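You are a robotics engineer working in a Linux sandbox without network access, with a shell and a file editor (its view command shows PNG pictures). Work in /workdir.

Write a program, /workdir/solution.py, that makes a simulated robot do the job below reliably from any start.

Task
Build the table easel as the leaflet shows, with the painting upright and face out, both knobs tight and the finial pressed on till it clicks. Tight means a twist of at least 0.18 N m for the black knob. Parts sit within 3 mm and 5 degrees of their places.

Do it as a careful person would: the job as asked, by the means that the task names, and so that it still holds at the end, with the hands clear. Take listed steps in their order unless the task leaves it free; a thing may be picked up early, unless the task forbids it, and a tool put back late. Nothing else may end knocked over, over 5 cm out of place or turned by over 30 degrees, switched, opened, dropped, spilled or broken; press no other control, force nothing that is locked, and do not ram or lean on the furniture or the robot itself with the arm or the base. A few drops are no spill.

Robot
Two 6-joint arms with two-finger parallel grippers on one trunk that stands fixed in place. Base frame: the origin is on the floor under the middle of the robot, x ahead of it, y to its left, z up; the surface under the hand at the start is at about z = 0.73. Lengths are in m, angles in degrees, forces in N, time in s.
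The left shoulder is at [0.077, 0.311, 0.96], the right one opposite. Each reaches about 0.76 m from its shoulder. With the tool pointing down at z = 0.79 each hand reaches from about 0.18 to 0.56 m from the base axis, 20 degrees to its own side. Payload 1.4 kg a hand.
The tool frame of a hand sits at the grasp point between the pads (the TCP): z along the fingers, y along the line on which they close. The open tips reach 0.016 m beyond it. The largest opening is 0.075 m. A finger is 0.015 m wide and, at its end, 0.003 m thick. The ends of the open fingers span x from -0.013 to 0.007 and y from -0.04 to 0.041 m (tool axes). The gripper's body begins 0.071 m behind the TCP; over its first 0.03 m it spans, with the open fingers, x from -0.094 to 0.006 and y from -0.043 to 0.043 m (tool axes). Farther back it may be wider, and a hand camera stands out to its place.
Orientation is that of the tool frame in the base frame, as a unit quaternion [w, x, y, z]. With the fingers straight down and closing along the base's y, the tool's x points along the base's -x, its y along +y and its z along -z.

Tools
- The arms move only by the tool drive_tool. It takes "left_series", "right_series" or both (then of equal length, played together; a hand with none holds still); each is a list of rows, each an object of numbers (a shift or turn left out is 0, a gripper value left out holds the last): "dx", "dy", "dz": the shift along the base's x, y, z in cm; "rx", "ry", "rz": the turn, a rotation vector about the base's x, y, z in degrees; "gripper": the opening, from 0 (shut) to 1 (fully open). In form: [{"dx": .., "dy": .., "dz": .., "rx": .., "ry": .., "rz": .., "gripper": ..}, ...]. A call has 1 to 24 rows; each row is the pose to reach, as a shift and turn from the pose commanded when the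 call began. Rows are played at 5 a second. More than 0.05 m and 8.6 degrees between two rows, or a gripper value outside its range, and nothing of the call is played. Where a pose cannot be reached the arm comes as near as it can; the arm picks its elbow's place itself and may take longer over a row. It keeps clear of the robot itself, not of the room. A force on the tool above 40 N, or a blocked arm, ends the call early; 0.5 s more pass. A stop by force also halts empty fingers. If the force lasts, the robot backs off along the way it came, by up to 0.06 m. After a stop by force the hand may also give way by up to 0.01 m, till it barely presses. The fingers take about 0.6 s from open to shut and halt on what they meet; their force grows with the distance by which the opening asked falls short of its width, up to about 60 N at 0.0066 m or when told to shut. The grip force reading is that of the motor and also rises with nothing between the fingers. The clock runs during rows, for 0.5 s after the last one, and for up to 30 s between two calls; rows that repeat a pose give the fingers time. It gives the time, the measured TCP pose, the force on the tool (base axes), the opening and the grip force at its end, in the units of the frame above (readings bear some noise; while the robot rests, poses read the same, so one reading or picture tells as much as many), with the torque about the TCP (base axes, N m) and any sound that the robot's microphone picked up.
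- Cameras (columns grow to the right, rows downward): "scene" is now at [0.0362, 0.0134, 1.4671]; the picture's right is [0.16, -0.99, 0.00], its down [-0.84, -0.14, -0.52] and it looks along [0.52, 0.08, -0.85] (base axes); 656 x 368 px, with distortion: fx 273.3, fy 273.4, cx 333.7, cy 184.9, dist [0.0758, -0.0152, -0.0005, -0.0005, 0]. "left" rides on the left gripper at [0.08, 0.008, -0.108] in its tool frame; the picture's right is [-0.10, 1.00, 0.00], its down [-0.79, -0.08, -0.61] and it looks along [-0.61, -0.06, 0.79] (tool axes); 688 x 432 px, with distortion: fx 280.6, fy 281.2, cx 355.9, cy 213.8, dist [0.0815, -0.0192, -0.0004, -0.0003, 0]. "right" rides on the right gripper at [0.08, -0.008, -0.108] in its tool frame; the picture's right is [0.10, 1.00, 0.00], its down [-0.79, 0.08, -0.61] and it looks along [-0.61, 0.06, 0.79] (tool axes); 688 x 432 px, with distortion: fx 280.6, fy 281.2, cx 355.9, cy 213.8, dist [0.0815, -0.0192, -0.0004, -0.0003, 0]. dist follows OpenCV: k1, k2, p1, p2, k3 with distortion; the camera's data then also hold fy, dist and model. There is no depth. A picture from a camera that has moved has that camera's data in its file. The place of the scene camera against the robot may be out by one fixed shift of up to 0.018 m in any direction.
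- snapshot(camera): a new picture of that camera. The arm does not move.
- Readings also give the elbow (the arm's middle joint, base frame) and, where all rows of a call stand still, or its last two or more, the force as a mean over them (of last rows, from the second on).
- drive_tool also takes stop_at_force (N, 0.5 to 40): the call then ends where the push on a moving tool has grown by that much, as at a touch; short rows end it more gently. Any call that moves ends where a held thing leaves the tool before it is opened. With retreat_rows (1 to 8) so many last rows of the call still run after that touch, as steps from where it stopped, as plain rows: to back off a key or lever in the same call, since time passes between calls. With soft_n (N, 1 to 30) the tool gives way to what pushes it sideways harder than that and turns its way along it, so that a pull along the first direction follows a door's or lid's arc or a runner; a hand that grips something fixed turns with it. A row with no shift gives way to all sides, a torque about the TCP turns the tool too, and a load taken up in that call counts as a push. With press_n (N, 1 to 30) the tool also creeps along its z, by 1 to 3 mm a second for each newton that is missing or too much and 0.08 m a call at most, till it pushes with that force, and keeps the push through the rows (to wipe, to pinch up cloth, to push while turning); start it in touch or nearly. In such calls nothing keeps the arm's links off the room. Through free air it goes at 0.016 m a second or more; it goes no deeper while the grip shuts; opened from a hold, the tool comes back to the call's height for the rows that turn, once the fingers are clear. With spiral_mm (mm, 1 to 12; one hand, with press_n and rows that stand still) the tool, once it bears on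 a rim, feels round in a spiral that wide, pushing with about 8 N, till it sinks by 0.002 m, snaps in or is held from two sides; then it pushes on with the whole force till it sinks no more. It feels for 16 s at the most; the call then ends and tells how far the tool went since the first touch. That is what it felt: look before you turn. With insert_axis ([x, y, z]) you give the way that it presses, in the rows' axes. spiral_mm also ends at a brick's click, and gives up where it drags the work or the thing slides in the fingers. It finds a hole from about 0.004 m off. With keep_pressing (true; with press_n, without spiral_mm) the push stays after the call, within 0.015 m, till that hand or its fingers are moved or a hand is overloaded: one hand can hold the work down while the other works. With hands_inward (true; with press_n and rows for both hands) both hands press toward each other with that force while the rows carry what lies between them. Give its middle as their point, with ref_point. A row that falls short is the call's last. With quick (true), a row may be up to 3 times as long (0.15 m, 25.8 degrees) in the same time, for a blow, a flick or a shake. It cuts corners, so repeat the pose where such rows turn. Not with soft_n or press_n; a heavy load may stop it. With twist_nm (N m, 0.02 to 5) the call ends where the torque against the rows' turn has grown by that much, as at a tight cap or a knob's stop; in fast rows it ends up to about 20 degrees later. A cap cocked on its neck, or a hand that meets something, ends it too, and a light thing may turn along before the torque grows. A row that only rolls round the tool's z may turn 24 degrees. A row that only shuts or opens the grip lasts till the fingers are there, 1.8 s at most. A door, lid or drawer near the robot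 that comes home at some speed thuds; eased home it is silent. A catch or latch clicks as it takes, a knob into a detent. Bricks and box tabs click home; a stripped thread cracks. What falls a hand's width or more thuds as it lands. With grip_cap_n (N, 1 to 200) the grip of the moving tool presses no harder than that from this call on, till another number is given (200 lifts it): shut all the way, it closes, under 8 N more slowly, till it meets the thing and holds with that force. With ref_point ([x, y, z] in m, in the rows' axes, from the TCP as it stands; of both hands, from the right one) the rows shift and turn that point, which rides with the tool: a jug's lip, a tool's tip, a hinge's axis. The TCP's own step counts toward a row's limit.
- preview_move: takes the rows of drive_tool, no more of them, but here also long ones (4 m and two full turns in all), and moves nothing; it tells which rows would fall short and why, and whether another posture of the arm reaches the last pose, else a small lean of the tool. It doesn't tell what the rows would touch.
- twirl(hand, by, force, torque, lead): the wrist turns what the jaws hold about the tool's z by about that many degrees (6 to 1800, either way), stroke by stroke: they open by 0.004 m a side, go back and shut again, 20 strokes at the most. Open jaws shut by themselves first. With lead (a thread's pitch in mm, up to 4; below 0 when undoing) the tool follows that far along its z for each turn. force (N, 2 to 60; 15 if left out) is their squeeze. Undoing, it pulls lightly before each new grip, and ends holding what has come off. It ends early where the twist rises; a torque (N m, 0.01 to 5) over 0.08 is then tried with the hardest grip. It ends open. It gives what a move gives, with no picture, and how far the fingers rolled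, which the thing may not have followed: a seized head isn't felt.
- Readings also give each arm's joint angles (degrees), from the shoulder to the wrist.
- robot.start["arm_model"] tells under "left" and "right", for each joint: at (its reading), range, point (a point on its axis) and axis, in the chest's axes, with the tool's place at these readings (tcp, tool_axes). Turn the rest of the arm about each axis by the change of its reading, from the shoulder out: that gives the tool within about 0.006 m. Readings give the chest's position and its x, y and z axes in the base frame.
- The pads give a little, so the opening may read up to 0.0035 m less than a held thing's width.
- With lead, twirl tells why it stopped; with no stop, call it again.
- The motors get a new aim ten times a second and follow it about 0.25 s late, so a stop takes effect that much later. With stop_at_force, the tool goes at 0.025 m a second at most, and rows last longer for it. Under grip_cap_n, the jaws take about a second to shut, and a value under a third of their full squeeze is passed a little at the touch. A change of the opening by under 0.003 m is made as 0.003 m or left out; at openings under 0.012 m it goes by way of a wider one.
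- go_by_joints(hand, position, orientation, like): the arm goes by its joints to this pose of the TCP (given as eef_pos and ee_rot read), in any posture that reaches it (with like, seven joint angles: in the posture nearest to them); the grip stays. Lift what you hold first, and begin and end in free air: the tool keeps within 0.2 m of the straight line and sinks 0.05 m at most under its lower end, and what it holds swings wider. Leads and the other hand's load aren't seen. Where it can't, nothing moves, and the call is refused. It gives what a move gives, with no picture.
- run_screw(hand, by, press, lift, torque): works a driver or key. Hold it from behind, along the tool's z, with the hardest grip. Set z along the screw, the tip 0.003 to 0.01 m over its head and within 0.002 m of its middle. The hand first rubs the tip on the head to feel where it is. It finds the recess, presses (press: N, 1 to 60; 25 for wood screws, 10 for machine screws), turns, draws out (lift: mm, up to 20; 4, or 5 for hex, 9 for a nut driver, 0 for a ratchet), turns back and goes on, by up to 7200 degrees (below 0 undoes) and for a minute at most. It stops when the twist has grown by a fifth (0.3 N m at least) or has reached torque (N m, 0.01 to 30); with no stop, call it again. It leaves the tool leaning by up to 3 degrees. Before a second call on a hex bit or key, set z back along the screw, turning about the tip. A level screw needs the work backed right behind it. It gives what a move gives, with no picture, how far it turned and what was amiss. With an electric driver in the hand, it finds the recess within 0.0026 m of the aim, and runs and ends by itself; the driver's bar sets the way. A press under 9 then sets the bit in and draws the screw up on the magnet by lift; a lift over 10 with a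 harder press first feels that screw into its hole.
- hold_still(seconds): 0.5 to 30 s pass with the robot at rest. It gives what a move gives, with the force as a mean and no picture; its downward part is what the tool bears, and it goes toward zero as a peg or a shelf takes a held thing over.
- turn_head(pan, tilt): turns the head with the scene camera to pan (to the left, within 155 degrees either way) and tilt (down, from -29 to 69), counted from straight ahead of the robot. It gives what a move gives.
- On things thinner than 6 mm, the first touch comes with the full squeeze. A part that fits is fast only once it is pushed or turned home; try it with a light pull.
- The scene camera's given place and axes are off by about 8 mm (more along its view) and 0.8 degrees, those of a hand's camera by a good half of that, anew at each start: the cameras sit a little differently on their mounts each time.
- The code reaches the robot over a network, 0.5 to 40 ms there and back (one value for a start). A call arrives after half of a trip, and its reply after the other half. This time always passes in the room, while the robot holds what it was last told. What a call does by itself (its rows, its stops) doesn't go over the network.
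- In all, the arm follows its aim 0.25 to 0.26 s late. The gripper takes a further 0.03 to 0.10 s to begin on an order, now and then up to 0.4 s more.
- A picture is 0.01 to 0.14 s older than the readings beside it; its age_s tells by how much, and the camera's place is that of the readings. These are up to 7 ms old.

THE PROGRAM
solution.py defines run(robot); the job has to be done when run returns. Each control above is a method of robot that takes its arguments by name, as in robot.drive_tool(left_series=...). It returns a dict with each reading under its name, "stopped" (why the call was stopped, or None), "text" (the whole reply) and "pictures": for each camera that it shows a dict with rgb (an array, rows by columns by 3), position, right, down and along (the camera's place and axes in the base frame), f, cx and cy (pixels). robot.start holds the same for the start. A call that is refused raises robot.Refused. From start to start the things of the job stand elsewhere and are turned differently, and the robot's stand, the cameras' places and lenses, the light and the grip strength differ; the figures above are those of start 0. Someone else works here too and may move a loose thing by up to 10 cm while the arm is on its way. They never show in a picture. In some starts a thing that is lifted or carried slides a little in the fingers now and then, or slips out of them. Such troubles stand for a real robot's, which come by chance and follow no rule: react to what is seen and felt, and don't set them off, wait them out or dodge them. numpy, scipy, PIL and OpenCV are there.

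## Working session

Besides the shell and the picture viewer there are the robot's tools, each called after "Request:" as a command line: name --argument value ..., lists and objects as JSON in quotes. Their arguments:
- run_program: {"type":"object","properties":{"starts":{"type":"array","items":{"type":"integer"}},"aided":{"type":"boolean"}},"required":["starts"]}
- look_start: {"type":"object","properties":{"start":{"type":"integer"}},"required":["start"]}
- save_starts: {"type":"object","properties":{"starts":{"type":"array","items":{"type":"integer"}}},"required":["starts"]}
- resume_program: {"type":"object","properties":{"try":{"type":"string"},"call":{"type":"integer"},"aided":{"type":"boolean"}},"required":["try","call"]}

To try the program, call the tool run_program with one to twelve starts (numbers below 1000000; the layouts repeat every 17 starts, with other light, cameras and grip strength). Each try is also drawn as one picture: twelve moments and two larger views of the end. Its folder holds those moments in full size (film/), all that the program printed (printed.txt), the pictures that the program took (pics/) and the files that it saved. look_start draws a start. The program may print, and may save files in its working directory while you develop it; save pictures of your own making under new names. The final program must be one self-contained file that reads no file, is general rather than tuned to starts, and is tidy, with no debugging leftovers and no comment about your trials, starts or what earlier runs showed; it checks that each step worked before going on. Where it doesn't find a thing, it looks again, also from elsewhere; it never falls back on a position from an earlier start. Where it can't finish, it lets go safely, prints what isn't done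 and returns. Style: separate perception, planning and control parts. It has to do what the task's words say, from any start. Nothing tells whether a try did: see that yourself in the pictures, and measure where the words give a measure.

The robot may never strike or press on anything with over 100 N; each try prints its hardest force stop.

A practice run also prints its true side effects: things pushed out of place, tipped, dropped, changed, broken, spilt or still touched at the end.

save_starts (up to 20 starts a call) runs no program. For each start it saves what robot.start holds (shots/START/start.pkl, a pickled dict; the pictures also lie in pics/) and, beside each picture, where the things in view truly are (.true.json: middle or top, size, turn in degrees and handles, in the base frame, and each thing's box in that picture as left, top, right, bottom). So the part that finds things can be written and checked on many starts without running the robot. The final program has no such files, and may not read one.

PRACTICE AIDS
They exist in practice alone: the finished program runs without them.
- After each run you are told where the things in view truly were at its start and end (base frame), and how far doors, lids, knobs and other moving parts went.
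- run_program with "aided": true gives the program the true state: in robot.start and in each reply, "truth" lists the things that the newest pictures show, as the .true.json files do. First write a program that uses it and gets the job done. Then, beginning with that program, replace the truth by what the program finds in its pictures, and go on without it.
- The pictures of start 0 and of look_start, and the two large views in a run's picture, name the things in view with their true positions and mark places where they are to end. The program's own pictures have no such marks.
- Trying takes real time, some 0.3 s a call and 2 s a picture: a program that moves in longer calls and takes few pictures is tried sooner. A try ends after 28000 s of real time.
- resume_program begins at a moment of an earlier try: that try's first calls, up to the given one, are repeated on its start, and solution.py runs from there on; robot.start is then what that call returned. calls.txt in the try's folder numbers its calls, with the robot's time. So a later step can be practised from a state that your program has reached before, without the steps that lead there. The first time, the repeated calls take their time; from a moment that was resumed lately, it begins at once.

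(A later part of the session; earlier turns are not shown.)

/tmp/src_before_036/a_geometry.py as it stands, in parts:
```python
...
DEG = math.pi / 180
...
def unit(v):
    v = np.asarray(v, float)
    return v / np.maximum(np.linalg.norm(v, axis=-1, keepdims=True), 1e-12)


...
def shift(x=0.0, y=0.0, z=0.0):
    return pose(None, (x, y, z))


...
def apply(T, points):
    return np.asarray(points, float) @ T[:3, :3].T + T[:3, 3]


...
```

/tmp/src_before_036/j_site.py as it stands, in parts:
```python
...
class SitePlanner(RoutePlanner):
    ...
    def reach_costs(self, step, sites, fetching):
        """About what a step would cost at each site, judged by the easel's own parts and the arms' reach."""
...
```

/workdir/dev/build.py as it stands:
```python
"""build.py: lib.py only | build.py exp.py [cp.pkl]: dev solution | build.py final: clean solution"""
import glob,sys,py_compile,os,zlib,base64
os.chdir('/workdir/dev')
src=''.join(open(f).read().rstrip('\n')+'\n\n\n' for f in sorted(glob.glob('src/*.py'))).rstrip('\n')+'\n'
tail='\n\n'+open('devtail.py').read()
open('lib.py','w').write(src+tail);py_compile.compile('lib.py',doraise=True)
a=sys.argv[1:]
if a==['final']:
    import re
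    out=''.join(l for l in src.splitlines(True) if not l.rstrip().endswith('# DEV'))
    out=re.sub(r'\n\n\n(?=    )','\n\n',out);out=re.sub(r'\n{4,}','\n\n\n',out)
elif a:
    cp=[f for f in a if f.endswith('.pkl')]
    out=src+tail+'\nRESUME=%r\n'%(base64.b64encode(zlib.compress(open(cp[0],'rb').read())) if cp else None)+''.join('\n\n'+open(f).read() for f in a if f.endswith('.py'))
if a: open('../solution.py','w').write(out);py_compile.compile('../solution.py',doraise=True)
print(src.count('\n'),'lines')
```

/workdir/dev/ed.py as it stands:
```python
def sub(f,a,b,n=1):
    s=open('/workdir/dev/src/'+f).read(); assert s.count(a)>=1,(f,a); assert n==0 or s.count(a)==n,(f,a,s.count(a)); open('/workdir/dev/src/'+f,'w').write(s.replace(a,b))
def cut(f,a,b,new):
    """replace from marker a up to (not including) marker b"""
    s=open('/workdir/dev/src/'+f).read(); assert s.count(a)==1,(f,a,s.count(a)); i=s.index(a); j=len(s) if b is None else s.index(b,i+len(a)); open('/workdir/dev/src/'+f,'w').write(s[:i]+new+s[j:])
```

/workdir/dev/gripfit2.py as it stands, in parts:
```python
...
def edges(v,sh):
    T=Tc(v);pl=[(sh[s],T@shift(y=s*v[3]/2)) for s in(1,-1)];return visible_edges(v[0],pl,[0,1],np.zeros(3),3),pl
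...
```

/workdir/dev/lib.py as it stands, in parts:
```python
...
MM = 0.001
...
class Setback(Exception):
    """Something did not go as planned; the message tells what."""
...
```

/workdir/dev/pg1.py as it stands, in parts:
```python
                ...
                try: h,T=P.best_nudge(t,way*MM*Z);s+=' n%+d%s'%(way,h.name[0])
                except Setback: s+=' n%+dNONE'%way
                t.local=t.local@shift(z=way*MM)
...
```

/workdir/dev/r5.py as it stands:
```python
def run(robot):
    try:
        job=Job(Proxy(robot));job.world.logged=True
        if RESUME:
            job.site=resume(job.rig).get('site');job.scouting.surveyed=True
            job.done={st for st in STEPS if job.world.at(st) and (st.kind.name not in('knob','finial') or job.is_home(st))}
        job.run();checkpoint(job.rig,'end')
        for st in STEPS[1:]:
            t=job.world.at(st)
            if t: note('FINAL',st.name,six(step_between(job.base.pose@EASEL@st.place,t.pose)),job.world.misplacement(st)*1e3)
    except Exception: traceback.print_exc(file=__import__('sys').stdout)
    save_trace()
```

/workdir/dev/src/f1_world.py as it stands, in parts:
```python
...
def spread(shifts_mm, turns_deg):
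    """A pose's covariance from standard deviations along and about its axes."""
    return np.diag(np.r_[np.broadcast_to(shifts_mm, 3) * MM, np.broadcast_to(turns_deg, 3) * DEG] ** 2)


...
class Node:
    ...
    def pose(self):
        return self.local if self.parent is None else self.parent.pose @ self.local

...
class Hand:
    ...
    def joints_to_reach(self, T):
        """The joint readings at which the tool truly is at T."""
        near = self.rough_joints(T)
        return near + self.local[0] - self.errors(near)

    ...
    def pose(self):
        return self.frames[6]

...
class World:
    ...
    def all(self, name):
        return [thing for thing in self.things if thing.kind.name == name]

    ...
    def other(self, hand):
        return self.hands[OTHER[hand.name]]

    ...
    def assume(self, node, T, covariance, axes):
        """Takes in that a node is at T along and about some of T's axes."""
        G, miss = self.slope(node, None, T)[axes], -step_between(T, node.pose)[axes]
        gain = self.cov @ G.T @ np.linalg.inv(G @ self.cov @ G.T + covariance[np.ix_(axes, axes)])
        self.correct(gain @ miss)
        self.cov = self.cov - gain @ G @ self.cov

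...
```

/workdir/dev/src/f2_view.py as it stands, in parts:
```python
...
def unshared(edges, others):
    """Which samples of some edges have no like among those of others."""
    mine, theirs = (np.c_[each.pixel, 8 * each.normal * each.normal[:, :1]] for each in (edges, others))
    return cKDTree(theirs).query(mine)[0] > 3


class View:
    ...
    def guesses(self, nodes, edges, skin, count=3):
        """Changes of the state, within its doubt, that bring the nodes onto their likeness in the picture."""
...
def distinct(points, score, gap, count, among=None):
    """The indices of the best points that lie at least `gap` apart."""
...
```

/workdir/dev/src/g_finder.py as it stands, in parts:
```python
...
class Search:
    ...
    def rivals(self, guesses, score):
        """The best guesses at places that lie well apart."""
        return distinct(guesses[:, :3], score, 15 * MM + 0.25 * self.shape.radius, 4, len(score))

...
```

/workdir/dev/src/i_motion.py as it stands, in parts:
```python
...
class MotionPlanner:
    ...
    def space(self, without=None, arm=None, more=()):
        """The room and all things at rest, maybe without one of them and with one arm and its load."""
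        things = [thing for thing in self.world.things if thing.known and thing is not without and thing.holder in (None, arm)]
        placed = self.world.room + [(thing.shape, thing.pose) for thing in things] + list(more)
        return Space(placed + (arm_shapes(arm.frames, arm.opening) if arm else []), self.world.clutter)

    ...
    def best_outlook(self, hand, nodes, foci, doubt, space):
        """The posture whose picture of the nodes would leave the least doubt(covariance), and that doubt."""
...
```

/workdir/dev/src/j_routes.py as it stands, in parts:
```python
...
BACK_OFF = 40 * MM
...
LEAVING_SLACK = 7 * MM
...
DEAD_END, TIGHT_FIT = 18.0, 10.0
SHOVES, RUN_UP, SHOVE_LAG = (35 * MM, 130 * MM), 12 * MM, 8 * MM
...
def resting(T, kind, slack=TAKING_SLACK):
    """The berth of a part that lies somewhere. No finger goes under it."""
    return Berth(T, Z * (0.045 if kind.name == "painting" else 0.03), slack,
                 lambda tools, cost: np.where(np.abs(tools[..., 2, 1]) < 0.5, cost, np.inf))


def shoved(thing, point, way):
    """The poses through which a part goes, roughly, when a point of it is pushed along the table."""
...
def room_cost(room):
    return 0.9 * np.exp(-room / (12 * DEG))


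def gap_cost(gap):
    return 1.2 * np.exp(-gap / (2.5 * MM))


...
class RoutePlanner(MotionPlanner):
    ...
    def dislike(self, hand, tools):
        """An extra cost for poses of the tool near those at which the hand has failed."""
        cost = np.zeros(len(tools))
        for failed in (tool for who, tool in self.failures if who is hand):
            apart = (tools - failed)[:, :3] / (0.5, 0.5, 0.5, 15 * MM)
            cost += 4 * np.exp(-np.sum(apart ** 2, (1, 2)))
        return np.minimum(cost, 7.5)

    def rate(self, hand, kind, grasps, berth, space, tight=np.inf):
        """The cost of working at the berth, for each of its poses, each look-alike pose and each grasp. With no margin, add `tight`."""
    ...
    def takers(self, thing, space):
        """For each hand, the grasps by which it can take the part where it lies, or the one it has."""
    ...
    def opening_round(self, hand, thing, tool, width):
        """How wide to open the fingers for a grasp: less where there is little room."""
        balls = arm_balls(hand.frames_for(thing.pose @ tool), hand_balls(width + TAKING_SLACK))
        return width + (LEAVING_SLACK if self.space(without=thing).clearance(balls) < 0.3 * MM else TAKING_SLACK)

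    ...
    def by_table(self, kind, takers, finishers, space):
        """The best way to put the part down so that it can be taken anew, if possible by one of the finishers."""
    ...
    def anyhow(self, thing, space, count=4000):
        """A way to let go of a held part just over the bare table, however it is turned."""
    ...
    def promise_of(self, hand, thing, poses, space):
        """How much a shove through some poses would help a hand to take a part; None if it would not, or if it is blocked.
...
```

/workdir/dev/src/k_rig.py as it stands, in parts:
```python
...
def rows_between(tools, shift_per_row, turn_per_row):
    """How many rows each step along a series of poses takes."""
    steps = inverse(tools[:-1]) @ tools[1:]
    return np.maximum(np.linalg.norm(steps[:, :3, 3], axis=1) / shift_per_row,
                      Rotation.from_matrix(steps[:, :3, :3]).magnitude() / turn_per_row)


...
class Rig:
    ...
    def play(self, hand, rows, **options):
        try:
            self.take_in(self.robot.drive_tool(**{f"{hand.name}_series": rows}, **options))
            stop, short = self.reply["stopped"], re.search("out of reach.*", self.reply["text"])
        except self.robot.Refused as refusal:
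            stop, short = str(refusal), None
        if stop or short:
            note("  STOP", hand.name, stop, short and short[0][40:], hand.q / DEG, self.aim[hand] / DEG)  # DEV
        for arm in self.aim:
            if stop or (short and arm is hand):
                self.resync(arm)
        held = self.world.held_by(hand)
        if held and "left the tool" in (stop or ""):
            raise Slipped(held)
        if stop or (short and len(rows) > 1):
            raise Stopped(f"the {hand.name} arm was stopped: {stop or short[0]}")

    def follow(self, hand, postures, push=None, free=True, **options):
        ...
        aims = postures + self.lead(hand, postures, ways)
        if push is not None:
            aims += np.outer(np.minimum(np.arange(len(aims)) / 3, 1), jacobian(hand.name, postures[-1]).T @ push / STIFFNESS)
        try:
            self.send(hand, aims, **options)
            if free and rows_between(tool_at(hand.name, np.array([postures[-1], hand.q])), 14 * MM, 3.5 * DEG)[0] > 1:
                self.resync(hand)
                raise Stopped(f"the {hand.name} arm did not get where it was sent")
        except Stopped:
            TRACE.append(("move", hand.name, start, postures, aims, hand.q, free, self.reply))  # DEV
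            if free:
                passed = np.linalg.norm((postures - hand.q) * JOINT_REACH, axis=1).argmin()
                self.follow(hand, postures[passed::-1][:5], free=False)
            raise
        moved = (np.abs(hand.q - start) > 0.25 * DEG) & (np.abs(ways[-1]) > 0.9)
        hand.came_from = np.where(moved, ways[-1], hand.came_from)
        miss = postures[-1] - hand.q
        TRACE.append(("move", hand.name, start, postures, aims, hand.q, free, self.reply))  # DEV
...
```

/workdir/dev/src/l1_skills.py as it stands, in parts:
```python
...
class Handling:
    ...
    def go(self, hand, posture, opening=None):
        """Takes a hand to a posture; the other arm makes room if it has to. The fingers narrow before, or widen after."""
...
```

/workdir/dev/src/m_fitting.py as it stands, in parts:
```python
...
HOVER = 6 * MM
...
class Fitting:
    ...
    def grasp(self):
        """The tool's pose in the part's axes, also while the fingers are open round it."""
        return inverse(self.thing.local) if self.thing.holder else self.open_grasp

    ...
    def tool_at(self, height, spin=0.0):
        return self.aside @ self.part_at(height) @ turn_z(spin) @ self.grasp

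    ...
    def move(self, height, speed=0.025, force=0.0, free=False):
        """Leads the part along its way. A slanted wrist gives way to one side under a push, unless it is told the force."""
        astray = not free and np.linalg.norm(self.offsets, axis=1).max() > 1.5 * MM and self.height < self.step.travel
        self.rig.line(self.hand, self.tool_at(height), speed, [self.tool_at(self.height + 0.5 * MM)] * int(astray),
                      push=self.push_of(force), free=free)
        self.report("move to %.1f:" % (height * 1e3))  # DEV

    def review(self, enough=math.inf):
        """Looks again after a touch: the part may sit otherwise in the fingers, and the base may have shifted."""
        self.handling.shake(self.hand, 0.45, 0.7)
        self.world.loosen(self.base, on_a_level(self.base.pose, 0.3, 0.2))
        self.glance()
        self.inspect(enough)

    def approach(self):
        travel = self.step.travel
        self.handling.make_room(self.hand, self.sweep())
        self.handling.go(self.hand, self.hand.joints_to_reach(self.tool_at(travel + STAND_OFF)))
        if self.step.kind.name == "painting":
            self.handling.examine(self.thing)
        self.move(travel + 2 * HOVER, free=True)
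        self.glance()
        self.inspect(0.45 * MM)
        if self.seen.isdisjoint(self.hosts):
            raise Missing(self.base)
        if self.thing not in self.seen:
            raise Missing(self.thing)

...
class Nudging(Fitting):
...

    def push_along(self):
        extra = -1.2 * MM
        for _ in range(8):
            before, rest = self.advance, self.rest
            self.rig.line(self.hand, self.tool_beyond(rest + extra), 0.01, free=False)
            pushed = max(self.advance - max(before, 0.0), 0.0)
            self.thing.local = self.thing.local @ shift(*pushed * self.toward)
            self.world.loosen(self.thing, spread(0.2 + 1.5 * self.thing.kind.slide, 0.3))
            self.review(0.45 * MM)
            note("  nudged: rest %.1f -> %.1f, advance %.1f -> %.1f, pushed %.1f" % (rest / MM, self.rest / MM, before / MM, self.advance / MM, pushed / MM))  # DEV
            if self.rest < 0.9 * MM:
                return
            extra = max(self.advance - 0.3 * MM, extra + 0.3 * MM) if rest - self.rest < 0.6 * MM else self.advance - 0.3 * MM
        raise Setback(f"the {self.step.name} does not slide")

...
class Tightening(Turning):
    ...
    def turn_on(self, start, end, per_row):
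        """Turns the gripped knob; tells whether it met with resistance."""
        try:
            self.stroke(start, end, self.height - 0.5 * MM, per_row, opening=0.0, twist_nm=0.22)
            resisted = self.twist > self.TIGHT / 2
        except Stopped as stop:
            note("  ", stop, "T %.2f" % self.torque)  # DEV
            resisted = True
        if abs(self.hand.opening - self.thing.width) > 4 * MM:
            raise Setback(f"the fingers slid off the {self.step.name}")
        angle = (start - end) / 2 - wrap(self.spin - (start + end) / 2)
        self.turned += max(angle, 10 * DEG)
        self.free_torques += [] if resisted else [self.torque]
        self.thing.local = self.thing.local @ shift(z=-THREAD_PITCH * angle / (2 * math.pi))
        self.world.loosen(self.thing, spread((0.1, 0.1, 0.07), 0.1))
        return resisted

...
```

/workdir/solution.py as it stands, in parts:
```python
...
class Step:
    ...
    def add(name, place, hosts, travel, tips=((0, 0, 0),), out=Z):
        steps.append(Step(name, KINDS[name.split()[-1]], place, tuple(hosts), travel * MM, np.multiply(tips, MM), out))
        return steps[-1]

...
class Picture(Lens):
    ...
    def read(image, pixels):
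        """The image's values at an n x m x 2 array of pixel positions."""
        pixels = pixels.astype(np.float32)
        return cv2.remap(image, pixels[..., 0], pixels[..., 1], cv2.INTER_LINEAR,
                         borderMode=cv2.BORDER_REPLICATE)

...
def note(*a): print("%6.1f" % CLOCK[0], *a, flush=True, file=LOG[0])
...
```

```bash
cd /workdir/dev; cp -r src /tmp/src_before_039; cat > e1.py <<'E'
from ed import *
sub('m_fitting.py','''            extra = max(self.advance - 0.3 * MM, extra + 0.3 * MM) if rest - self.rest < 0.6 * MM else self.advance - 0.3 * MM
''','''            extra = max(self.advance - 0.3 * MM, extra + min(0.6 * self.rest, 1.3 * MM))
''')
sub('m_fitting.py','''    def push_along(self):
        extra''','''    def push_along(self):
        """The soft arm gives way, so each push is aimed a little farther beyond the place than the last."""
        extra''')
sub('m_fitting.py','''            self.move(travel + 2 * HOVER, free=True)
        raise Setback(f"the {self.step.name} does not go in")''','''            self.move(travel + 2 * HOVER, free=True)
            if count >= 2:
                self.review(0.45 * MM)
        raise Setback(f"the {self.step.name} does not go in")''')
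E
cat ed.py; python e1.py; python build.py r5.py; cat src/l1_skills.py
```

```text
def sub(f,a,b,n=1):
    s=open('/workdir/dev/src/'+f).read(); assert s.count(a)>=1,(f,a); assert n==0 or s.count(a)==n,(f,a,s.count(a)); open('/workdir/dev/src/'+f,'w').write(s.replace(a,b))
def cut(f,a,b,new):
    """replace from marker a up to (not including) marker b"""
    s=open('/workdir/dev/src/'+f).read(); assert s.count(a)==1,(f,a,s.count(a)); i=s.index(a); j=len(s) if b is None else s.index(b,i+len(a)); open('/workdir/dev/src/'+f,'w').write(s[:i]+new+s[j:])
4066 lines
# ======================================================================
# Control, part 2: looking, taking, passing and putting down
# ======================================================================

class Handling:
    def __init__(self, world, rig, planner):
        self.world, self.rig, self.planner = world, rig, planner
        self.attempt, self.in_view, self.easel_misses = None, set(), 0

    def make_room(self, hand, tools):
        """Takes the other arm away if it is too near to some poses of this one's tool."""
        other = self.world.other(hand)
        if not self.world.held_by(other) and self.planner.in_the_way(hand, tools):
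            self.park(other)

    def go(self, hand, posture, opening=None):
        """Takes a hand to a posture; the other arm makes room if it has to. The fingers narrow before, or widen after."""
        other = self.world.other(hand)
        if opening is not None and opening < hand.opening - MM:
            self.rig.grip(hand, opening)
        self.make_room(hand, hand.frames_at(posture)[6:])
        path = self.planner.path(hand, posture)
        if path is None and not self.world.held_by(other):
            self.park(other)
            path = self.planner.path(hand, posture)
        if path is None:
            raise Setback(f"the {hand.name} arm has no free way")
        self.rig.travel(hand, path)
        self.shake(hand)
        if opening is not None and opening > hand.opening + MM:
            self.rig.grip(hand, opening)

    def park(self, hand):
        """Takes a hand out of the way, after the other one if that blocks it."""
        for mover in (hand, self.world.other(hand), hand):
            if np.abs(hand.q - PARKED).max() < 5 * DEG:
                return
            path = self.planner.path(mover, PARKED)
            if path is not None:
                self.rig.travel(mover, path)
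                self.shake(mover)

    def shake(self, hand, shift_mm=0.3, turn_deg=0.5):
        """What a hand holds may have shifted a little in its fingers."""
        thing = self.world.held_by(hand)
        if thing:
            self.world.loosen(thing, thing.slipping(shift_mm, turn_deg))

    def close_on(self, hand, thing, tool, width):
        """Grips a part that lies between the fingers, which centre it and square it up."""
        off = step_between(hand.pose, thing.pose @ tool) * (1, 0, 1, 0, 1, 0)
        self.rig.grip(hand, max(0.0, width - thing.kind.squeeze))
        note("  grip", hand.opening, width, self.rig.reply[hand.name + "_finger_force"])  # DEV
        if not thing.kind.fills(hand.opening, width):
            self.open_and_withdraw(hand, width + 5 * MM)
            raise Missing(thing)
        self.world.put(thing, hand.pose @ nudge(off) @ inverse(tool), np.zeros((6, 6)), hand, hand)
        self.shake(hand, 0.9, 1.6)
        thing.place, thing.width, thing.fast, hand.load = None, width, False, thing.kind.mass

    def stir(self, thing):
        """Whatever lies near a part that is taken or put down may shift a little."""
        for other in self.world.things:
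            if other.known and other.parent is None and np.linalg.norm(other.middle - thing.middle) < other.shape.radius + thing.shape.radius:
                self.world.loosen(other, 0.3 ** 2 * other.surprises)

    def observe(self, hand, wanted=()):
        """Updates the belief from a new picture of a hand's camera; gives the view and the merit of each thing in it."""
        view = View(self.world, self.rig.picture(hand.name), hand.camera)
        TRACE.append(("look", hand.name, dump(self.world), [self.world.things.index(t) for t in wanted], self.rig.robot.count))  # DEV
        before = [inverse(view.pose) @ t.pose for t in wanted]  # DEV
        if self.world.doubt(hand.camera, hand)[1, 1] > (0.4 * MM) ** 2:
            view.match_fingers()
        found = view.check([thing for thing in self.world.things if thing in wanted
                            or thing.known and np.linalg.norm(thing.middle - view.pose[:3, 3]) < 0.4 + thing.shape.radius])
        note("  look", hand.name, "#%d" % self.rig.robot.count, len(found), "bad:", [t.kind.name for t in found if not found[t]], [(t.kind.name, found.get(t) and round(float(found[t]), 2), six(step_between(b, inverse(view.pose) @ t.pose))) for t, b in zip(wanted, before)])  # DEV
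        return view, found

    def watch_easel(self, matches):
        """The easel has moved if several pictures in a row show few of its parts where they are believed to be."""
        if len(matches) > 2:
            self.easel_misses = self.easel_misses + 1 if np.mean(matches) < 0.3 else 0
        if self.easel_misses > 2:
            self.easel_misses = 0
            raise Missing(self.world.one("base"))

    def look(self, hand, wanted=()):
        """Gives those of the wanted things that a new picture shows where they are believed to be."""
        view, found = self.observe(hand, wanted)
        self.watch_easel([bool(found[thing]) for thing in found if thing.place])
        for thing in found:
            is_due = found[thing] if thing.kind.name == "painting" else thing in wanted and not thing.parent
            if is_due and len(thing.other_ways) and view.turn_right_way_round(thing) and thing in wanted:
                raise TurnedRound(thing)
        self.in_view = set(found)
        return {thing for thing in wanted if found.get(thing)}

    def examine(self, thing):
        """Looks at a part from where its telling details show, till it is clear which way round it is."""
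        for _ in range(3):
            outlook = len(thing.other_ways) and self.planner.best_close_look(thing)
            if not outlook:
                return
            self.go(*outlook)
            self.world.loosen(thing, on_a_level(thing.pose, 0.7, 0.5, 0.3, 0.5))
            view, found = self.observe(outlook[0], [thing])
            note("  examine", thing.kind.name, "%.1f" % view.telling(thing))  # DEV
            if view.turn_right_way_round(thing):
                if thing.holder:
                    raise TurnedRound(thing)
            elif not found.get(thing):
                raise Missing(thing)

    def reach(self, hand, goal):
        """Takes the tool along its own axis to a pose; backs off and comes again if it lands too far off."""
        aim = goal
        for tolerance in (1.5 * MM, 2 * MM, 2.5 * MM, math.inf):
            self.rig.line(hand, aim, 0.04)
            miss = step_between(goal, hand.pose)[:3]
            note("  reach", six(step_between(goal, hand.pose)))  # DEV
            if np.linalg.norm(miss * (1, 0.6, 1)) < tolerance:
                break
            aim = aim @ shift(*np.clip(-0.4 * miss, -MM, MM))
            self.rig.line(hand, goal @ shift(z=min(miss[2], 0) - 16 * MM))
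            if miss[2] < -6 * MM:
                raise Stopped(f"the {hand.name} hand has met something")

    def seize(self, hand, thing, tool, width):
        """Brings the fingers round a part, looking twice on the way, and shuts them."""
        self.attempt = hand, thing.pose @ tool
        self.go(hand, hand.joints_to_reach(thing.pose @ tool @ shift(z=-BACK_OFF)), self.planner.opening_round(hand, thing, tool, width))
        for back in (BACK_OFF, 0.6 * BACK_OFF):
            if not thing.parent:
                self.world.loosen(thing, on_a_level(thing.pose, 0.7, 0.5, 0.3, 0.5))
            if not self.look(hand, [thing]) and (thing in self.in_view or not thing.place):
                raise Setback(f"the {thing.place.name} is not seen clearly") if thing.place else Missing(thing)
            self.rig.line(hand, thing.pose @ tool @ shift(z=0.4 * BACK_OFF - back))
        self.reach(hand, thing.pose @ tool)
        self.close_on(hand, thing, tool, width)

    def take(self, hand, thing, grasp):
        """Takes a part from where it rests, or from the other hand."""
        giver, held_before = thing.holder, thing.width
        self.seize(hand, thing, grasp.tool[0], grasp.width[0])
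        if giver:
            self.open_and_withdraw(giver, held_before)
        else:
            self.stir(thing)
            self.rig.line(hand, shift(*resting(thing.pose, thing.kind).clear) @ hand.pose)
        self.look(hand, [thing])

    def open_and_withdraw(self, hand, width):
        self.rig.grip(hand, width + LEAVING_SLACK)
        hand.load = 0.0
        self.rig.line(hand, self.planner.way_out(hand, BACK_OFF))
        if self.planner.clearance(hand, hand.q, self.planner.space()) < 5 * MM:
            self.rig.line(hand, self.planner.way_out(hand, BACK_OFF / 2))

    def pass_over(self, thing, route):
        giver = thing.holder
        self.go(giver, giver.joints_to_reach(route.pose @ inverse(thing.local)))
        self.look(giver, [thing])
        self.take(self.world.other(giver), thing, route.next_grasp)

    def put_down(self, thing, spot):
        hand = thing.holder
        self.attempt = hand, spot @ inverse(thing.local)
        self.make_room(hand, [spot @ inverse(thing.local)])
        self.go(hand, hand.joints_to_reach(shift(z=0.03) @ spot @ inverse(thing.local)))
        self.look(hand, [thing])
        self.rig.line(hand, shift(z=8 * MM) @ spot @ inverse(thing.local))
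        self.rig.line(hand, shift(z=-2.5 * MM) @ spot @ inverse(thing.local), 0.02, free=False)
        off = step_between(pose(None, thing.middle), pose(None, thing.middle) @ pose(thing.pose[:3, :3] @ spot[:3, :3].T))
        x, y, _ = thing.middle - apply(spot, thing.shape.middle)
        T = shift(x, y) @ spot @ turn(spot[2, :3] * off[5])
        note("  put down", six(step_between(T, thing.pose)))  # DEV
        self.stir(thing)
        self.world.put(thing, T, on_a_level(T, 2, 2, 0.5, 0.3))
        self.open_and_withdraw(hand, thing.width)
        if not self.look(hand, [thing]):
            raise Missing(thing)

    def check_on(self, hand, thing):
        self.world.loosen(thing, on_a_level(thing.pose, 0.7, 0.5, 0.3, 0.5))
        if not self.look(hand, [thing]):
            raise Missing(thing)

    def scoop(self, hand, thing, grasp, tools):
        """Slides the lower finger under an edge of the fallen painting, raises it till it lies along the pads, and takes it."""
        self.attempt, way = (hand, tools[2]), inverse(thing.pose) @ tools[1:]
        self.park(self.world.other(hand))
        self.go(hand, hand.joints_to_reach(tools[0]), SCOOP_OPENING)
        self.check_on(hand, thing)
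        for tool in shift(z=-2 * MM) @ thing.pose @ way:
            self.rig.line(hand, tool, 0.02, free=False)
            note("  scoop", six(step_between(tool, hand.pose)))  # DEV
        self.stir(thing)
        self.world.put(thing, hand.pose @ inverse(grasp.tool[0]), thing.surprises)
        self.close_on(hand, thing, grasp.tool[0], grasp.width[0])
        self.shake(hand, 3, 4)
        self.rig.line(hand, shift(*resting(thing.pose, thing.kind).clear) @ hand.pose)
        self.look(hand, [thing])

    def shove(self, hand, thing, start, end):
        """Pushes or drags a part with the shut fingertips; afterward it has to be found anew."""
        self.attempt, tip = (hand, start), (start @ FINGERTIP)[:3, 3]
        spot = apply(inverse(thing.pose), tip)
        self.park(self.world.other(hand))
        self.go(hand, hand.joints_to_reach(shift(z=0.03) @ start), FULL_OPENING)
        self.check_on(hand, thing)
        start, end = shift(*apply(thing.pose, spot) - tip) @ np.array([start, end])
        self.rig.line(hand, shift(z=0.018) @ start, opening=0.0)
        self.rig.line(hand, start, 0.03, free=False)
        self.rig.line(hand, end, 0.03, free=False)
        self.rig.line(hand, shift(z=0.03) @ blend(start, end, 0.85), via=[blend(start, end, 0.85)], free=False)
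        self.rig.grip(hand, FULL_OPENING / 2)
        self.stir(thing)
        self.attempt = None
        raise Missing(thing, "had to be pushed within reach")

    def bring(self, thing, goal):
        """Gets the part into a hand that can put it at the goal; gives the look-alike pose that it will have there."""
        for _ in range(7):
            _, route = self.planner.easiest([thing], goal)
            note(" route", thing.kind.name, "%.1f" % route.cost, route.hand.name, route.then, *([(route.grasp.tool[0, :3, 3] * 1e3).round(), route.grasp.tool[0, :3, 2].round(2), route.grasp.tool[0, :3, 1].round(2)] if route.grasp else []), route.pose[..., :3, 3].round(3).tolist())  # DEV
            if route.then == "shove":
                self.shove(route.hand, thing, *route.pose)
            elif route.then == "scoop":
                self.scoop(route.hand, thing, route.grasp, route.pose)
            elif not thing.holder:
                self.park(self.world.other(route.hand))
                self.take(route.hand, thing, route.grasp)
            elif route.then == "other hand":
                self.pass_over(thing, route)
            elif route.then == "table":
                self.put_down(thing, route.pose)
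            else:
                return route.pose
        raise Setback(f"no way was found to hold the {thing.kind.name} right")
```

```bash
cd /workdir/dev; python build.py final; wc ../solution.py; python -m pyflakes ../solution.py 2>&1 | head -20; python -m pycodestyle --max-line-length=140 ../solution.py 2>&1 | head; grep -n "note(\|checkpoint\|TRACE\|traceback\|UPTO\|six(\|DEV" ../solution.py; awk 'length>140' ../solution.py | wc -l; awk 'length>130' ../solution.py | wc -l; sed -n 1,60p ../solution.py; grep -n "^# [A-Z].*" ../solution.py | grep -v "^.*# =" | cut -c1-150 | head -80
```

```text
  4018  23535 204760 ../solution.py
python3.13: No module named pyflakes
python3.13: No module named pycodestyle
8
51
import collections
import contextlib
import functools
import itertools
import math
import re
from dataclasses import dataclass, field

import cv2
import numpy as np
from scipy.linalg import block_diag
from scipy.ndimage import distance_transform_edt
from scipy.spatial import ConvexHull, cKDTree
from scipy.spatial.transform import Rotation

# ======================================================================
# Geometry: poses are 4 x 4 matrices, lengths in m, angles in radians
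# ======================================================================

MM = 0.001
DEG = math.pi / 180
X, Y, Z = np.eye(3)


def unit(v):
    v = np.asarray(v, float)
    return v / np.maximum(np.linalg.norm(v, axis=-1, keepdims=True), 1e-12)


def pose(R=None, p=(0, 0, 0)):
    T = np.eye(4)
    if R is not None:
        T[:3, :3] = R
    T[:3, 3] = p
    return T


def shift(x=0.0, y=0.0, z=0.0):
    return pose(None, (x, y, z))


def turn(rotvec):
    return pose(cv2.Rodrigues(np.asarray(rotvec, float))[0])


def turn_x(a):
    c, s = math.cos(a), math.sin(a)
    return np.array([[1, 0, 0, 0], [0, c, -s, 0], [0, s, c, 0], [0, 0, 0, 1]])


def turn_y(a):
    c, s = math.cos(a), math.sin(a)
    return np.array([[c, 0, s, 0], [0, 1, 0, 0], [-s, 0, c, 0], [0, 0, 0, 1]])


def turn_z(a):
    c, s = math.cos(a), math.sin(a)
    return np.array([[c, -s, 0, 0], [s, c, 0, 0], [0, 0, 1, 0], [0, 0, 0, 1]])


17:# Geometry: poses are 4 x 4 matrices, lengths in m, angles in radians
133:# Shapes: the edges that a camera sees, and the convex solids that hide them
309:# The easel's parts: their shapes, how they rest, and where to grip them
314:# The frame of the easel in that of its base: on top of the beam, z along the bars, -y to the front.
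495:# Where the board's cradles and blocks hold a part.
502:# The robot's body: kinematics (for one posture or an array of them) and shapes
597:# A finger's cross-sections: z, the span in x, and the span in y from the pad outward (mm).
618:# The robot takes its links for larger than they are when it keeps its arms apart.
638:# The balls of the hand's body and of the links are a little too large, to keep these well clear.
682:# The leaflet: which part goes where, in the easel's axes
730:# Perception, part 1: pictures, and where a model's edges lie in them
984:# Perception, part 2: colours
987:# Per colour, in the logarithms of (brightness, red / green, green / blue): the mean, and the lower triangle of its spread.
1033:# Perception, part 3: the belief about arms, cameras and things (a Kalman filter)
1301:# Perception, part 4: matching the belief to a picture
1647:# Perception, part 5: finding parts in several pictures at once
1976:# Perception, part 6: what else stands about
2028:# Planning, part 1: obstacles and grasps
2092:# Where on the pad a grip's middle may lie (x and z in mm), and at what cost.
2120:# Planning, part 2: paths, and places from which to look
2345:# Planning, part 3: which hand takes a part how, and whether it has to change hands
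2758:# Planning, part 4: where to stand the base, so that the short arms reach every step
2844:# Control, part 1: moving the soft arms, and keeping the belief up to date
3006:# Control, part 2: looking, taking, passing and putting down
3238:# Control, part 3: looking round for things
3358:# Control, part 4: fitting a held part into its place
3362:# The pegs slope, and creep backward while the uprights are worked on. So they are set a little forward.
3712:# Control, part 5: screwing the knobs on
3866:# Control, part 6: the whole jobTraceback (most recent call last):
    code = loader.source_to_code(source_bytes, dfile or file,
                                 _optimize=optimize)
  File "<frozen importlib._bootstrap_external>", line 1087, in source_to_code
  File "<frozen importlib._bootstrap>", line 488, in _call_with_frames_removed
  File "../solution.py", line 2927
    for arm in self.aim:
    ^^^
IndentationError: expected an indented block after 'if' statement on line 2926

During handling of the above exception, another exception occurred:

Traceback (most recent call last):
  File "/workdir/dev/build.py", line 15, in <module>
    if a: open('../solution.py','w').write(out);py_compile.compile('../solution.py',doraise=True)
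                                                ~~~~~~~~~~~~~~~~~~^^^^^^^^^^^^^^^^^^^^^^^^^^^^^^^
py_compile.PyCompileError: Sorry: IndentationError: expected an indented block after 'if' statement on line 2926 (solution.py, line 2927)
```

```bash
cd /workdir/dev; cat > e1.py <<'E'
from ed import *
sub('k_rig.py','''        if stop or short:
            note(''','''        if stop or short:  # DEV
            note(''')
E
python e1.py; python build.py final; cat > lint.py <<'E'
"""unused names in ../solution.py"""
import ast,collections,builtins,symtable
src=open('/workdir/solution.py').read();tree=ast.parse(src)
loads=collections.Counter();attrs=collections.Counter();stores=collections.defaultdict(list)
for n in ast.walk(tree):
    if isinstance(n,ast.Name) and isinstance(n.ctx,ast.Load): loads[n.id]+=1
    if isinstance(n,ast.Attribute):
        if isinstance(n.ctx,ast.Load): attrs[n.attr]+=1
        else: stores[n.attr].append(n.lineno)
top=set()
for n in tree.body:
    names=[]
    if isinstance(n,(ast.FunctionDef,ast.ClassDef)): names=[n.name]
    elif isinstance(n,(ast.Import,ast.ImportFrom)): names=[(a.asname or a.name) for a in n.names]
    else: names=[m.id for t in getattr(n,'targets',[]) for m in ast.walk(t) if isinstance(m,ast.Name)]
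    for k in names:
        if k in top: print('twice',k)
        top.add(k)
        if not loads[k] and k!='run': print('unused top',k,n.lineno)
    if isinstance(n,ast.ClassDef):
        for m in n.body:
            ks=[m.name] if isinstance(m,ast.FunctionDef) else [m.target.id] if isinstance(m,ast.AnnAssign) else [x.id for t in getattr(m,'targets',[]) for x in ast.walk(t) if isinstance(x,ast.Name)]
            for k in ks:
                if not attrs[k] and not k.startswith('__'): print('unused member',n.name,k,m.lineno)
for k,v in stores.items():
    if not attrs[k]: print('attr never read',k,v)
for f in ast.walk(tree):
    if isinstance(f,(ast.FunctionDef,ast.Lambda)):
        l={m.id for m in ast.walk(f) if isinstance(m,ast.Name) and isinstance(m.ctx,ast.Load)}|{m.target.id for m in ast.walk(f) if isinstance(m,ast.AugAssign) and isinstance(m.target,ast.Name)}
        s={m.id for m in ast.walk(f) if isinstance(m,ast.Name) and isinstance(m.ctx,ast.Store)}|{a.arg for a in f.args.args+f.args.kwonlyargs}|{m.name for m in ast.walk(f) if isinstance(m,ast.ExceptHandler) and m.name}
        u=s-l-{'_','self'}
        if u: print('unused local',getattr(f,'name','lambda'),f.lineno,u)
def walk(t):
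    for s in t.get_symbols():
        if s.is_global() and s.is_referenced() and s.get_name() not in top and not hasattr(builtins,s.get_name()): print('UNDEFINED',s.get_name(),t.get_name())
    for c in t.get_children(): walk(c)
walk(symtable.symtable(src,'s','exec'))
for i,l in enumerate(src.splitlines(),1):
    if len(l)>135: print('long',i,len(l))
E
python lint.py
```

```text
4066 lines
unused top angle_between 116
unused member World assume 1280
unused local rehearse 2809 {'setback'}
unused local resync 2982 {'refusal'}
unused local turn_on 3796 {'stop'}
UNDEFINED kind top
UNDEFINED x top
UNDEFINED side top
UNDEFINED name top
UNDEFINED hand top
UNDEFINED s top
UNDEFINED y top
UNDEFINED z top
UNDEFINED link top
UNDEFINED balls top
long 1116 140
long 1332 137
long 1575 136
long 1599 137
long 1696 136
long 1856 137
long 1987 137
long 2106 138
long 2337 143
long 2462 136
long 2499 137
long 2620 136
long 2625 140
long 2626 145
long 2628 146
long 2635 138
long 2682 138
long 2696 143
long 2704 138
long 2742 143
long 2971 140
long 3066 142
long 3128 137
long 3440 153
long 3855 147
long 4001 140
```

```bash
cd /workdir/dev; grep -n "def angle_between" -A3 src/a_geometry.py; grep -n "def assume" -B1 -A8 src/f1_world.py; grep -n "assume\|angle_between" src/*.py *.py | grep -v "^lib.py\|^src.*def " | cut -c1-80; sed -n 2809,2842p ../solution.py; for f in src/*.py; do awk -v f=$f 'length>135 && !/# DEV$/ {print f":"NR":"$0}' $f; done
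```

```text
116:def angle_between(a, b):
117-    return math.acos(min(1.0, max(-1.0, float(unit(a) @ unit(b)))))
118-
119-
248-
249:    def assume(self, node, T, covariance, axes):
250-        """Takes in that a node is at T along and about some of T's axes."""
251-        G, miss = self.slope(node, None, T)[axes], -step_between(T, node.pose)[axes]
252-        gain = self.cov @ G.T @ np.linalg.inv(G @ self.cov @ G.T + covariance[np.ix_(axes, axes)])
253-        self.correct(gain @ miss)
254-        self.cov = self.cov - gain @ G @ self.cov
255-
256-    def arm_moved(self, hand, q, came_from):
257-        """Takes in new joint readings; what was known of the last term fades with the way gone."""
src/m_fitting.py:506:        note("spins", spins[[0, -1]] / DEG, self.hand.name,
fa1.py:10:S=F.sightings(KINDS[name]);print([(s.middle.round(3).tolist(),round(fl
pg1.py:16:                s+=' g'+'/'.join('%.0f'%(sp.clearance(place_balls(T@tu
sv.py:11:        o.append('%s%s %.0f,%.0f,%.0f t%.0f/%d'%('!!' if np.linalg.norm
    def rehearse(self, site):
        """What the routes of all steps would cost with the base at a site."""
        before, waiting, total = self.world.values(), list(self.world.things), 0.0
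        try:
            for step in STEPS:
                goal = goal_of(step, site @ EASEL) if step.hosts else resting(site, step.kind)
                thing, route = self.easiest([thing for thing in waiting if thing.kind is step.kind], goal)
                thing.local = site @ EASEL @ step.place
                waiting.remove(thing)
                total += route.cost
        except Setback as setback:
            total += 100 * len(waiting)
        self.world.restore(before)
        return total

    def site(self):
        """The best pose for the base."""
        sites = self.free_sites()
        costs = np.zeros(len(sites))
        for name in ("ledge", "knob", "peg", "painting", "finial", "upright", "mast", "holder", "rail", "collar"):
            fetching = self.fetching_costs(KINDS[name])
            for step in (step for step in STEPS if step.kind.name == name):
                costs += np.minimum(np.concatenate([self.reach_costs(step, sites, fetching)]), 30)
                hopeful = np.argsort(costs)[:max(150, len(costs) // 2)]
                sites, costs = sites[hopeful], costs[hopeful]
        traits = np.c_[sites[:, :2, 3] / 0.04, sites[:, :2, 0] / 0.3]
        best = (math.inf, None)
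        for count, k in enumerate(distinct(traits, -costs, 1.0, 12)):
            best = min(best, (costs[k] + self.rehearse(sites[k]) / 2, sites[k]), key=lambda pair: pair[0])
            if best[0] < 1.5 * costs[k] + 3 or (best[0] < costs[k] + 50 and count >= 3):
                break
        return best[1]


src/f1_world.py:85:            return {"peg": spread((0.4, 0.4, 3.5), 0.5), "painting": spread((6, 1.5, 1), (3, 0.8, 1))}.get(self.kind.name, spread(1.5, 0.8))
src/f2_view.py:33:        return self.edges.support[unshared(self.edges, rival.edges)].sum() - rival.edges.support[unshared(rival.edges, self.edges)].sum()
src/f2_view.py:277:        """The leads of the painting as believed over its other ways: the field is far less blue than the sky, and the back is plain."""
src/f2_view.py:301:            amounts.append(sum(self.edge_weights(a)[unshared(a, b)].sum() for a, b in ((own, rival), (rival, own)) if len(a) and len(b)))
src/g_finder.py:51:        flat, others = ([(thing.shape, thing.pose) for thing in things if thing.kind.lies_flat == is_flat] for is_flat in (True, False))
src/g_finder.py:211:            parents = guesses[distinct(np.c_[guesses[:, :3], ends, guesses[:, 6]], score, apart, breeders) + self.rivals(guesses, score)]
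src/g_finder.py:345:        self.distance = (distance_transform_edt(self.ZS > heights[..., None]) * self.CELL + self.GIVE - self.CELL / 2).astype(np.float32)
src/h_space.py:80:            when_open, when_shut = (own.clearance(place_balls(around, hand_balls((width + slack) * MM)), table=False) for slack in (8, 1))
src/i_motion.py:219:        need = np.prod([1 - 0.6 * seen for seen, _ in earlier], 0) * np.exp(-np.linalg.norm(points - hand.shoulder.pose[:3, 3], axis=1) / 0.15)
src/j_routes.py:119:        """The cost of working at the berth, for each of its poses, each look-alike pose and each grasp. With no margin, add `tight`."""
src/j_routes.py:156:                cost = np.minimum(cost, 1.5 + self.rate(hand, thing.kind, grasps, resting(thing.pose, thing.kind, LEAVING_SLACK), space))
src/j_routes.py:277:        start, rise = -(depth + RUN_UP) * level, 2 * np.abs(inward) @ half[:, None] * (inward - ahead) @ T[:3, :3].T + SHOVE_LAG * level
src/j_routes.py:282:        tip_gap, gap = (space.clearance(arm_balls(hand.frames_for(tools[live]), some)).min(1) for some in (balls, balls[balls[:, 2] < -MM]))
src/j_routes.py:283:        cost = room_cost(room[live]) + gap_cost(gap) + (np.abs(aside) + 2 * tilt + 15 * MM / depth)[live, 0] + self.dislike(hand, tools[live, 2])
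src/j_routes.py:285:        return [Route(cost[k], hand, grasps.pick(live[[k]]), "scoop", tools[live[k], :4]) for k in np.flatnonzero((tip_gap > 0) & (gap > 2 * MM))]
src/j_routes.py:292:            points, ways = self.random.choice(apply(thing.pose, np.multiply(thing.kind.hooks, MM)), count), unit(0.7 * aside[0] - outward)
src/j_routes.py:339:                promise = self.promise_of(hand, thing, shoved(thing, tips[k, 0] + RUN_UP * unit(way), way - SHOVE_LAG * unit(way)), space)
src/j_routes.py:353:            self.by_other_hand(hand, kind, grasps, onward[self.world.other(hand)], space) for hand, grasps in takers.items() if kind.passable])
src/j_routes.py:361:        best = cheapest(self.direct(hand, kind, grasps, goal, space, 0 if thing.holder else TIGHT_FIT) for hand, grasps in takers.items())
src/j_routes.py:399:            cost = room_cost(room[live]) + gap_cost(gap / 2) - 0.5 * tools[live, :3, 2] @ toward + self.dislike(hand, thing.pose @ tools[live])
src/k_rig.py:133:            rows = np.r_[0, np.cumsum(np.maximum(rows_between(tool_at(hand.name, fine), 0.04, 7 * DEG), np.abs(b - a).max() / (180 * DEG)))]
src/l1_skills.py:64:            if other.known and other.parent is None and np.linalg.norm(other.middle - thing.middle) < other.shape.radius + thing.shape.radius:
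src/l1_skills.py:131:        self.go(hand, hand.joints_to_reach(thing.pose @ tool @ shift(z=-BACK_OFF)), self.planner.opening_round(hand, thing, tool, width))
src/m_fitting.py:90:            posture, left = self.planner.best_outlook(self.watcher, nodes, [marks.mean(0), *marks], doubt, self.planner.space(arm=self.hand, more=sweep))
src/m_fitting.py:515:        over_collar = min(np.linalg.norm(self.thing.pose[:3, 3] - collar.middle) for collar in self.world.all("collar") if collar.known) - 4.5 * MM
src/n_job.py:145:                route = self.planner.by_table(thing.kind, self.planner.takers(thing, space), {}, space) or self.planner.anyhow(thing, space)
```

```bash
cd /workdir/dev; cat > e1.py <<'E'
from ed import *
cut('f1_world.py','    def assume(','    def arm_moved','')
cut('a_geometry.py','def angle_between','\ndef ','@@')
sub('a_geometry.py','@@\n','')
open('devtail.py','a').write('''

def angle_between(a, b):
    return math.acos(min(1.0, max(-1.0, float(unit(a) @ unit(b)))))
''')
sub('j_site.py','except Setback as setback:','except Setback:') 
sub('j_site.py','np.minimum(np.concatenate([self.reach_costs(step, sites, fetching)]), 30)','np.minimum(self.reach_costs(step, sites, fetching), 30)')
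sub('k_rig.py','''        except self.robot.Refused as refusal:
            note("  NO RESYNC", refusal)''','''        except self.robot.Refused:
            note("  NO RESYNC", __import__("sys").exc_info()[1])''')
sub('m_fitting.py','''        except Stopped as stop:
            note("  ", stop, ''','''        except Stopped:
            note("  ", __import__("sys").exc_info()[1], ''')
E
grep -n "DEV" src/j_site.py; python e1.py; sed -i 's/note(\(.*\), setback\b/note(\1, __import__("sys").exc_info()[1]/' src/j_site.py; grep -n "DEV" src/j_site.py; python build.py final; cp ../solution.py /tmp/final_a.py
cat > e1.py <<'E'
from ed import *
def wrap(f,a,b,indent):
    "break the line between a and b"
    sub(f,a+' '+b,a+'\n'+' '*indent+b)
sub('f1_world.py','''            return {"peg": spread((0.4, 0.4, 3.5), 0.5), "painting": spread((6, 1.5, 1), (3, 0.8, 1))}.get(self.kind.name, spread(1.5, 0.8))
''','''            sliding = {"peg": spread((0.4, 0.4, 3.5), 0.5), "painting": spread((6, 1.5, 1), (3, 0.8, 1))}
            return sliding.get(self.kind.name, spread(1.5, 0.8))
''')
sub('f2_view.py','''        return self.edges.support[unshared(self.edges, rival.edges)].sum() - rival.edges.support[unshared(rival.edges, self.edges)].sum()
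''','''        return (self.edges.support[unshared(self.edges, rival.edges)].sum()
                - rival.edges.support[unshared(rival.edges, self.edges)].sum())
''')
sub('f2_view.py','The leads of the painting as believed over its other ways: the field is far less blue than the sky, and the back is plain.',"The painting's leads over its other ways: the field is far less blue than the sky, and the back is plain.")
wrap('f2_view.py','[unshared(a, b)].sum()','for a, b in ((own, rival)',31)
wrap('g_finder.py','lies_flat == is_flat]','for is_flat in',24)
sub('g_finder.py','''            parents = guesses[distinct(np.c_[guesses[:, :3], ends, guesses[:, 6]], score, apart, breeders) + self.rivals(guesses, score)]
''','''            traits = np.c_[guesses[:, :3], ends, guesses[:, 6]]
            parents = guesses[distinct(traits, score, apart, breeders) + self.rivals(guesses, score)]
''')
sub('g_finder.py','''        self.distance = (distance_transform_edt(self.ZS > heights[..., None]) * self.CELL + self.GIVE - self.CELL / 2).astype(np.float32)
''','''        cells_away = distance_transform_edt(self.ZS > heights[..., None])
        self.distance = (cells_away * self.CELL + self.GIVE - self.CELL / 2).astype(np.float32)
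''')
wrap('h_space.py','* MM)), table=False)','for slack in (8, 1))',36)
sub('i_motion.py','''        need = np.prod([1 - 0.6 * seen for seen, _ in earlier], 0) * np.exp(-np.linalg.norm(points - hand.shoulder.pose[:3, 3], axis=1) / 0.15)
''','''        nearness = np.exp(-np.linalg.norm(points - hand.shoulder.pose[:3, 3], axis=1) / 0.15)
        need = np.prod([1 - 0.6 * seen for seen, _ in earlier], 0) * nearness
''')
sub('j_routes.py','The cost of working at the berth, for each of its poses, each look-alike pose and each grasp. With no margin, add `tight`.','The cost of working at the berth, per pose of it, look-alike pose and grasp. With no margin, add `tight`.')
sub('j_routes.py','''        start, rise = -(depth + RUN_UP) * level, 2 * np.abs(inward)''','''        start = -(depth + RUN_UP) * level
        rise = 2 * np.abs(inward)''')
wrap('j_routes.py','some)).min(1)','for some in (balls',24)
sub('j_routes.py','''        cost = room_cost(room[live]) + gap_cost(gap) + (np.abs(aside) + 2 * tilt + 15 * MM / depth)[live, 0] + self.dislike(hand, tools[live, 2])
''','''        awkwardness = (np.abs(aside) + 2 * tilt + 15 * MM / depth)[live, 0]
        cost = room_cost(room[live]) + gap_cost(gap) + awkwardness + self.dislike(hand, tools[live, 2])
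''')
wrap('j_routes.py','tools[live[k], :4])','for k in np.flatnonzero((tip_gap',16)
sub('j_routes.py','''            points, ways = self.random.choice(apply(thing.pose, np.multiply(thing.kind.hooks, MM)), count), unit(0.7 * aside[0] - outward)
''','''            points = self.random.choice(apply(thing.pose, np.multiply(thing.kind.hooks, MM)), count)
            ways = unit(0.7 * aside[0] - outward)
''')
sub('j_routes.py','''                promise = self.promise_of(hand, thing, shoved(thing, tips[k, 0] + RUN_UP * unit(way), way - SHOVE_LAG * unit(way)), space)
''','''                outcome = shoved(thing, tips[k, 0] + RUN_UP * unit(way), way - SHOVE_LAG * unit(way))
                promise = self.promise_of(hand, thing, outcome, space)
''')
wrap('j_routes.py','onward[self.world.other(hand)], space)','for hand, grasps in takers.items() if kind.passable',12)
wrap('j_routes.py','0 if thing.holder else TIGHT_FIT)','for hand, grasps',24)
sub('j_routes.py','''            cost = room_cost(room[live]) + gap_cost(gap / 2) - 0.5 * tools[live, :3, 2] @ toward + self.dislike(hand, thing.pose @ tools[live])
''','''            head_on = tools[live, :3, 2] @ toward
            cost = room_cost(room[live]) + gap_cost(gap / 2) - 0.5 * head_on + self.dislike(hand, thing.pose @ tools[live])
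''')
sub('k_rig.py','''            rows = np.r_[0, np.cumsum(np.maximum(rows_between(tool_at(hand.name, fine), 0.04, 7 * DEG), np.abs(b - a).max() / (180 * DEG)))]
''','''            needed = np.maximum(rows_between(tool_at(hand.name, fine), 0.04, 7 * DEG), np.abs(b - a).max() / (180 * DEG))
            rows = np.r_[0, np.cumsum(needed)]
''')
sub('l1_skills.py','''            if other.known and other.parent is None and np.linalg.norm(other.middle - thing.middle) < other.shape.radius + thing.shape.radius:
''','''            is_loose = other.known and other.parent is None
            if is_loose and np.linalg.norm(other.middle - thing.middle) < other.shape.radius + thing.shape.radius:
''')
sub('l1_skills.py','''        self.go(hand, hand.joints_to_reach(thing.pose @ tool @ shift(z=-BACK_OFF)), self.planner.opening_round(hand, thing, tool, width))
''','''        opening = self.planner.opening_round(hand, thing, tool, width)
        self.go(hand, hand.joints_to_reach(thing.pose @ tool @ shift(z=-BACK_OFF)), opening)
''')
sub('m_fitting.py','''            posture, left = self.planner.best_outlook(self.watcher, nodes, [marks.mean(0), *marks], doubt, self.planner.space(arm=self.hand, more=sweep))
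''','''            space = self.planner.space(arm=self.hand, more=sweep)
            posture, left = self.planner.best_outlook(self.watcher, nodes, [marks.mean(0), *marks], doubt, space)
''')
sub('m_fitting.py','''        over_collar = min(np.linalg.norm(self.thing.pose[:3, 3] - collar.middle) for collar in self.world.all("collar") if collar.known) - 4.5 * MM
''','''        collars = [collar.middle for collar in self.world.all("collar") if collar.known]
        over_collar = np.linalg.norm(collars - self.thing.pose[:3, 3], axis=1).min() - 4.5 * MM
''')
sub('n_job.py','''                route = self.planner.by_table(thing.kind, self.planner.takers(thing, space), {}, space) or self.planner.anyhow(thing, space)
''','''                takers = self.planner.takers(thing, space)
                route = self.planner.by_table(thing.kind, takers, {}, space) or self.planner.anyhow(thing, space)
''')
E
python e1.py; python build.py final; python lint.py | grep -v "UNDEFINED .* top"; grep -n "traits\|outcome" src/g_finder.py src/j_routes.py | head -12
```

```text
63:                note("   ", step.name, "%.1f" % route.cost, route.hand.name, route.then)  # DEV
65:            note("   ", setback)  # DEV
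83:            note("  site", sites[k, :2, 3], round(heading(sites[k]) / DEG), "%.1f" % costs[k])  # DEV
63:                note("   ", step.name, "%.1f" % route.cost, route.hand.name, route.then)  # DEV
65:            note("   ", __import__("sys").exc_info()[1])  # DEV
83:            note("  site", sites[k, :2, 3], round(heading(sites[k]) / DEG), "%.1f" % costs[k])  # DEV
4055 lines
4078 lines
long 2496 137
src/g_finder.py:212:            traits = np.c_[guesses[:, :3], ends, guesses[:, 6]]
src/g_finder.py:213:            parents = guesses[distinct(traits, score, apart, breeders) + self.rivals(guesses, score)]
src/j_routes.py:344:                outcome = shoved(thing, tips[k, 0] + RUN_UP * unit(way), way - SHOVE_LAG * unit(way))
src/j_routes.py:345:                promise = self.promise_of(hand, thing, outcome, space)
```

```bash
cd /workdir/dev; sed -n 2490,2498p ../solution.py; cat > e1.py <<'E'
from ed import *
sub('j_routes.py','''                cost = np.minimum(cost, 1.5 + self.rate(hand, thing.kind, grasps, resting(thing.pose, thing.kind, LEAVING_SLACK), space))
''','''                narrow = resting(thing.pose, thing.kind, LEAVING_SLACK)
                cost = np.minimum(cost, 1.5 + self.rate(hand, thing.kind, grasps, narrow, space))
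''')
E
python e1.py; grep -n "narrow" src/j_routes.py; python build.py r5.py
```

```text
            grasp = Grasps(inverse(thing.local)[None], np.array([thing.width]), np.zeros(1))
            return {hand: grasp.pick(slice(int(hand is thing.holder))) for hand in self.world.hands.values()}
        grasps, alike, found = grasps_of(thing.kind), thing.kind.alike(), {}
        for hand in self.world.hands.values():
            cost = self.rate(hand, thing.kind, grasps, resting(thing.pose, thing.kind), space)
            if np.isfinite(cost).sum() < 40:
                cost = np.minimum(cost, 1.5 + self.rate(hand, thing.kind, grasps, resting(thing.pose, thing.kind, LEAVING_SLACK), space))
            found[hand] = Grasps(alike[cost.argmin(0)] @ grasps.tool, grasps.width, None).costing(grasps.cost + cost.min(0))
        return found
156:                narrow = resting(thing.pose, thing.kind, LEAVING_SLACK)
157:                cost = np.minimum(cost, 1.5 + self.rate(hand, thing.kind, grasps, narrow, space))
4079 lines
```

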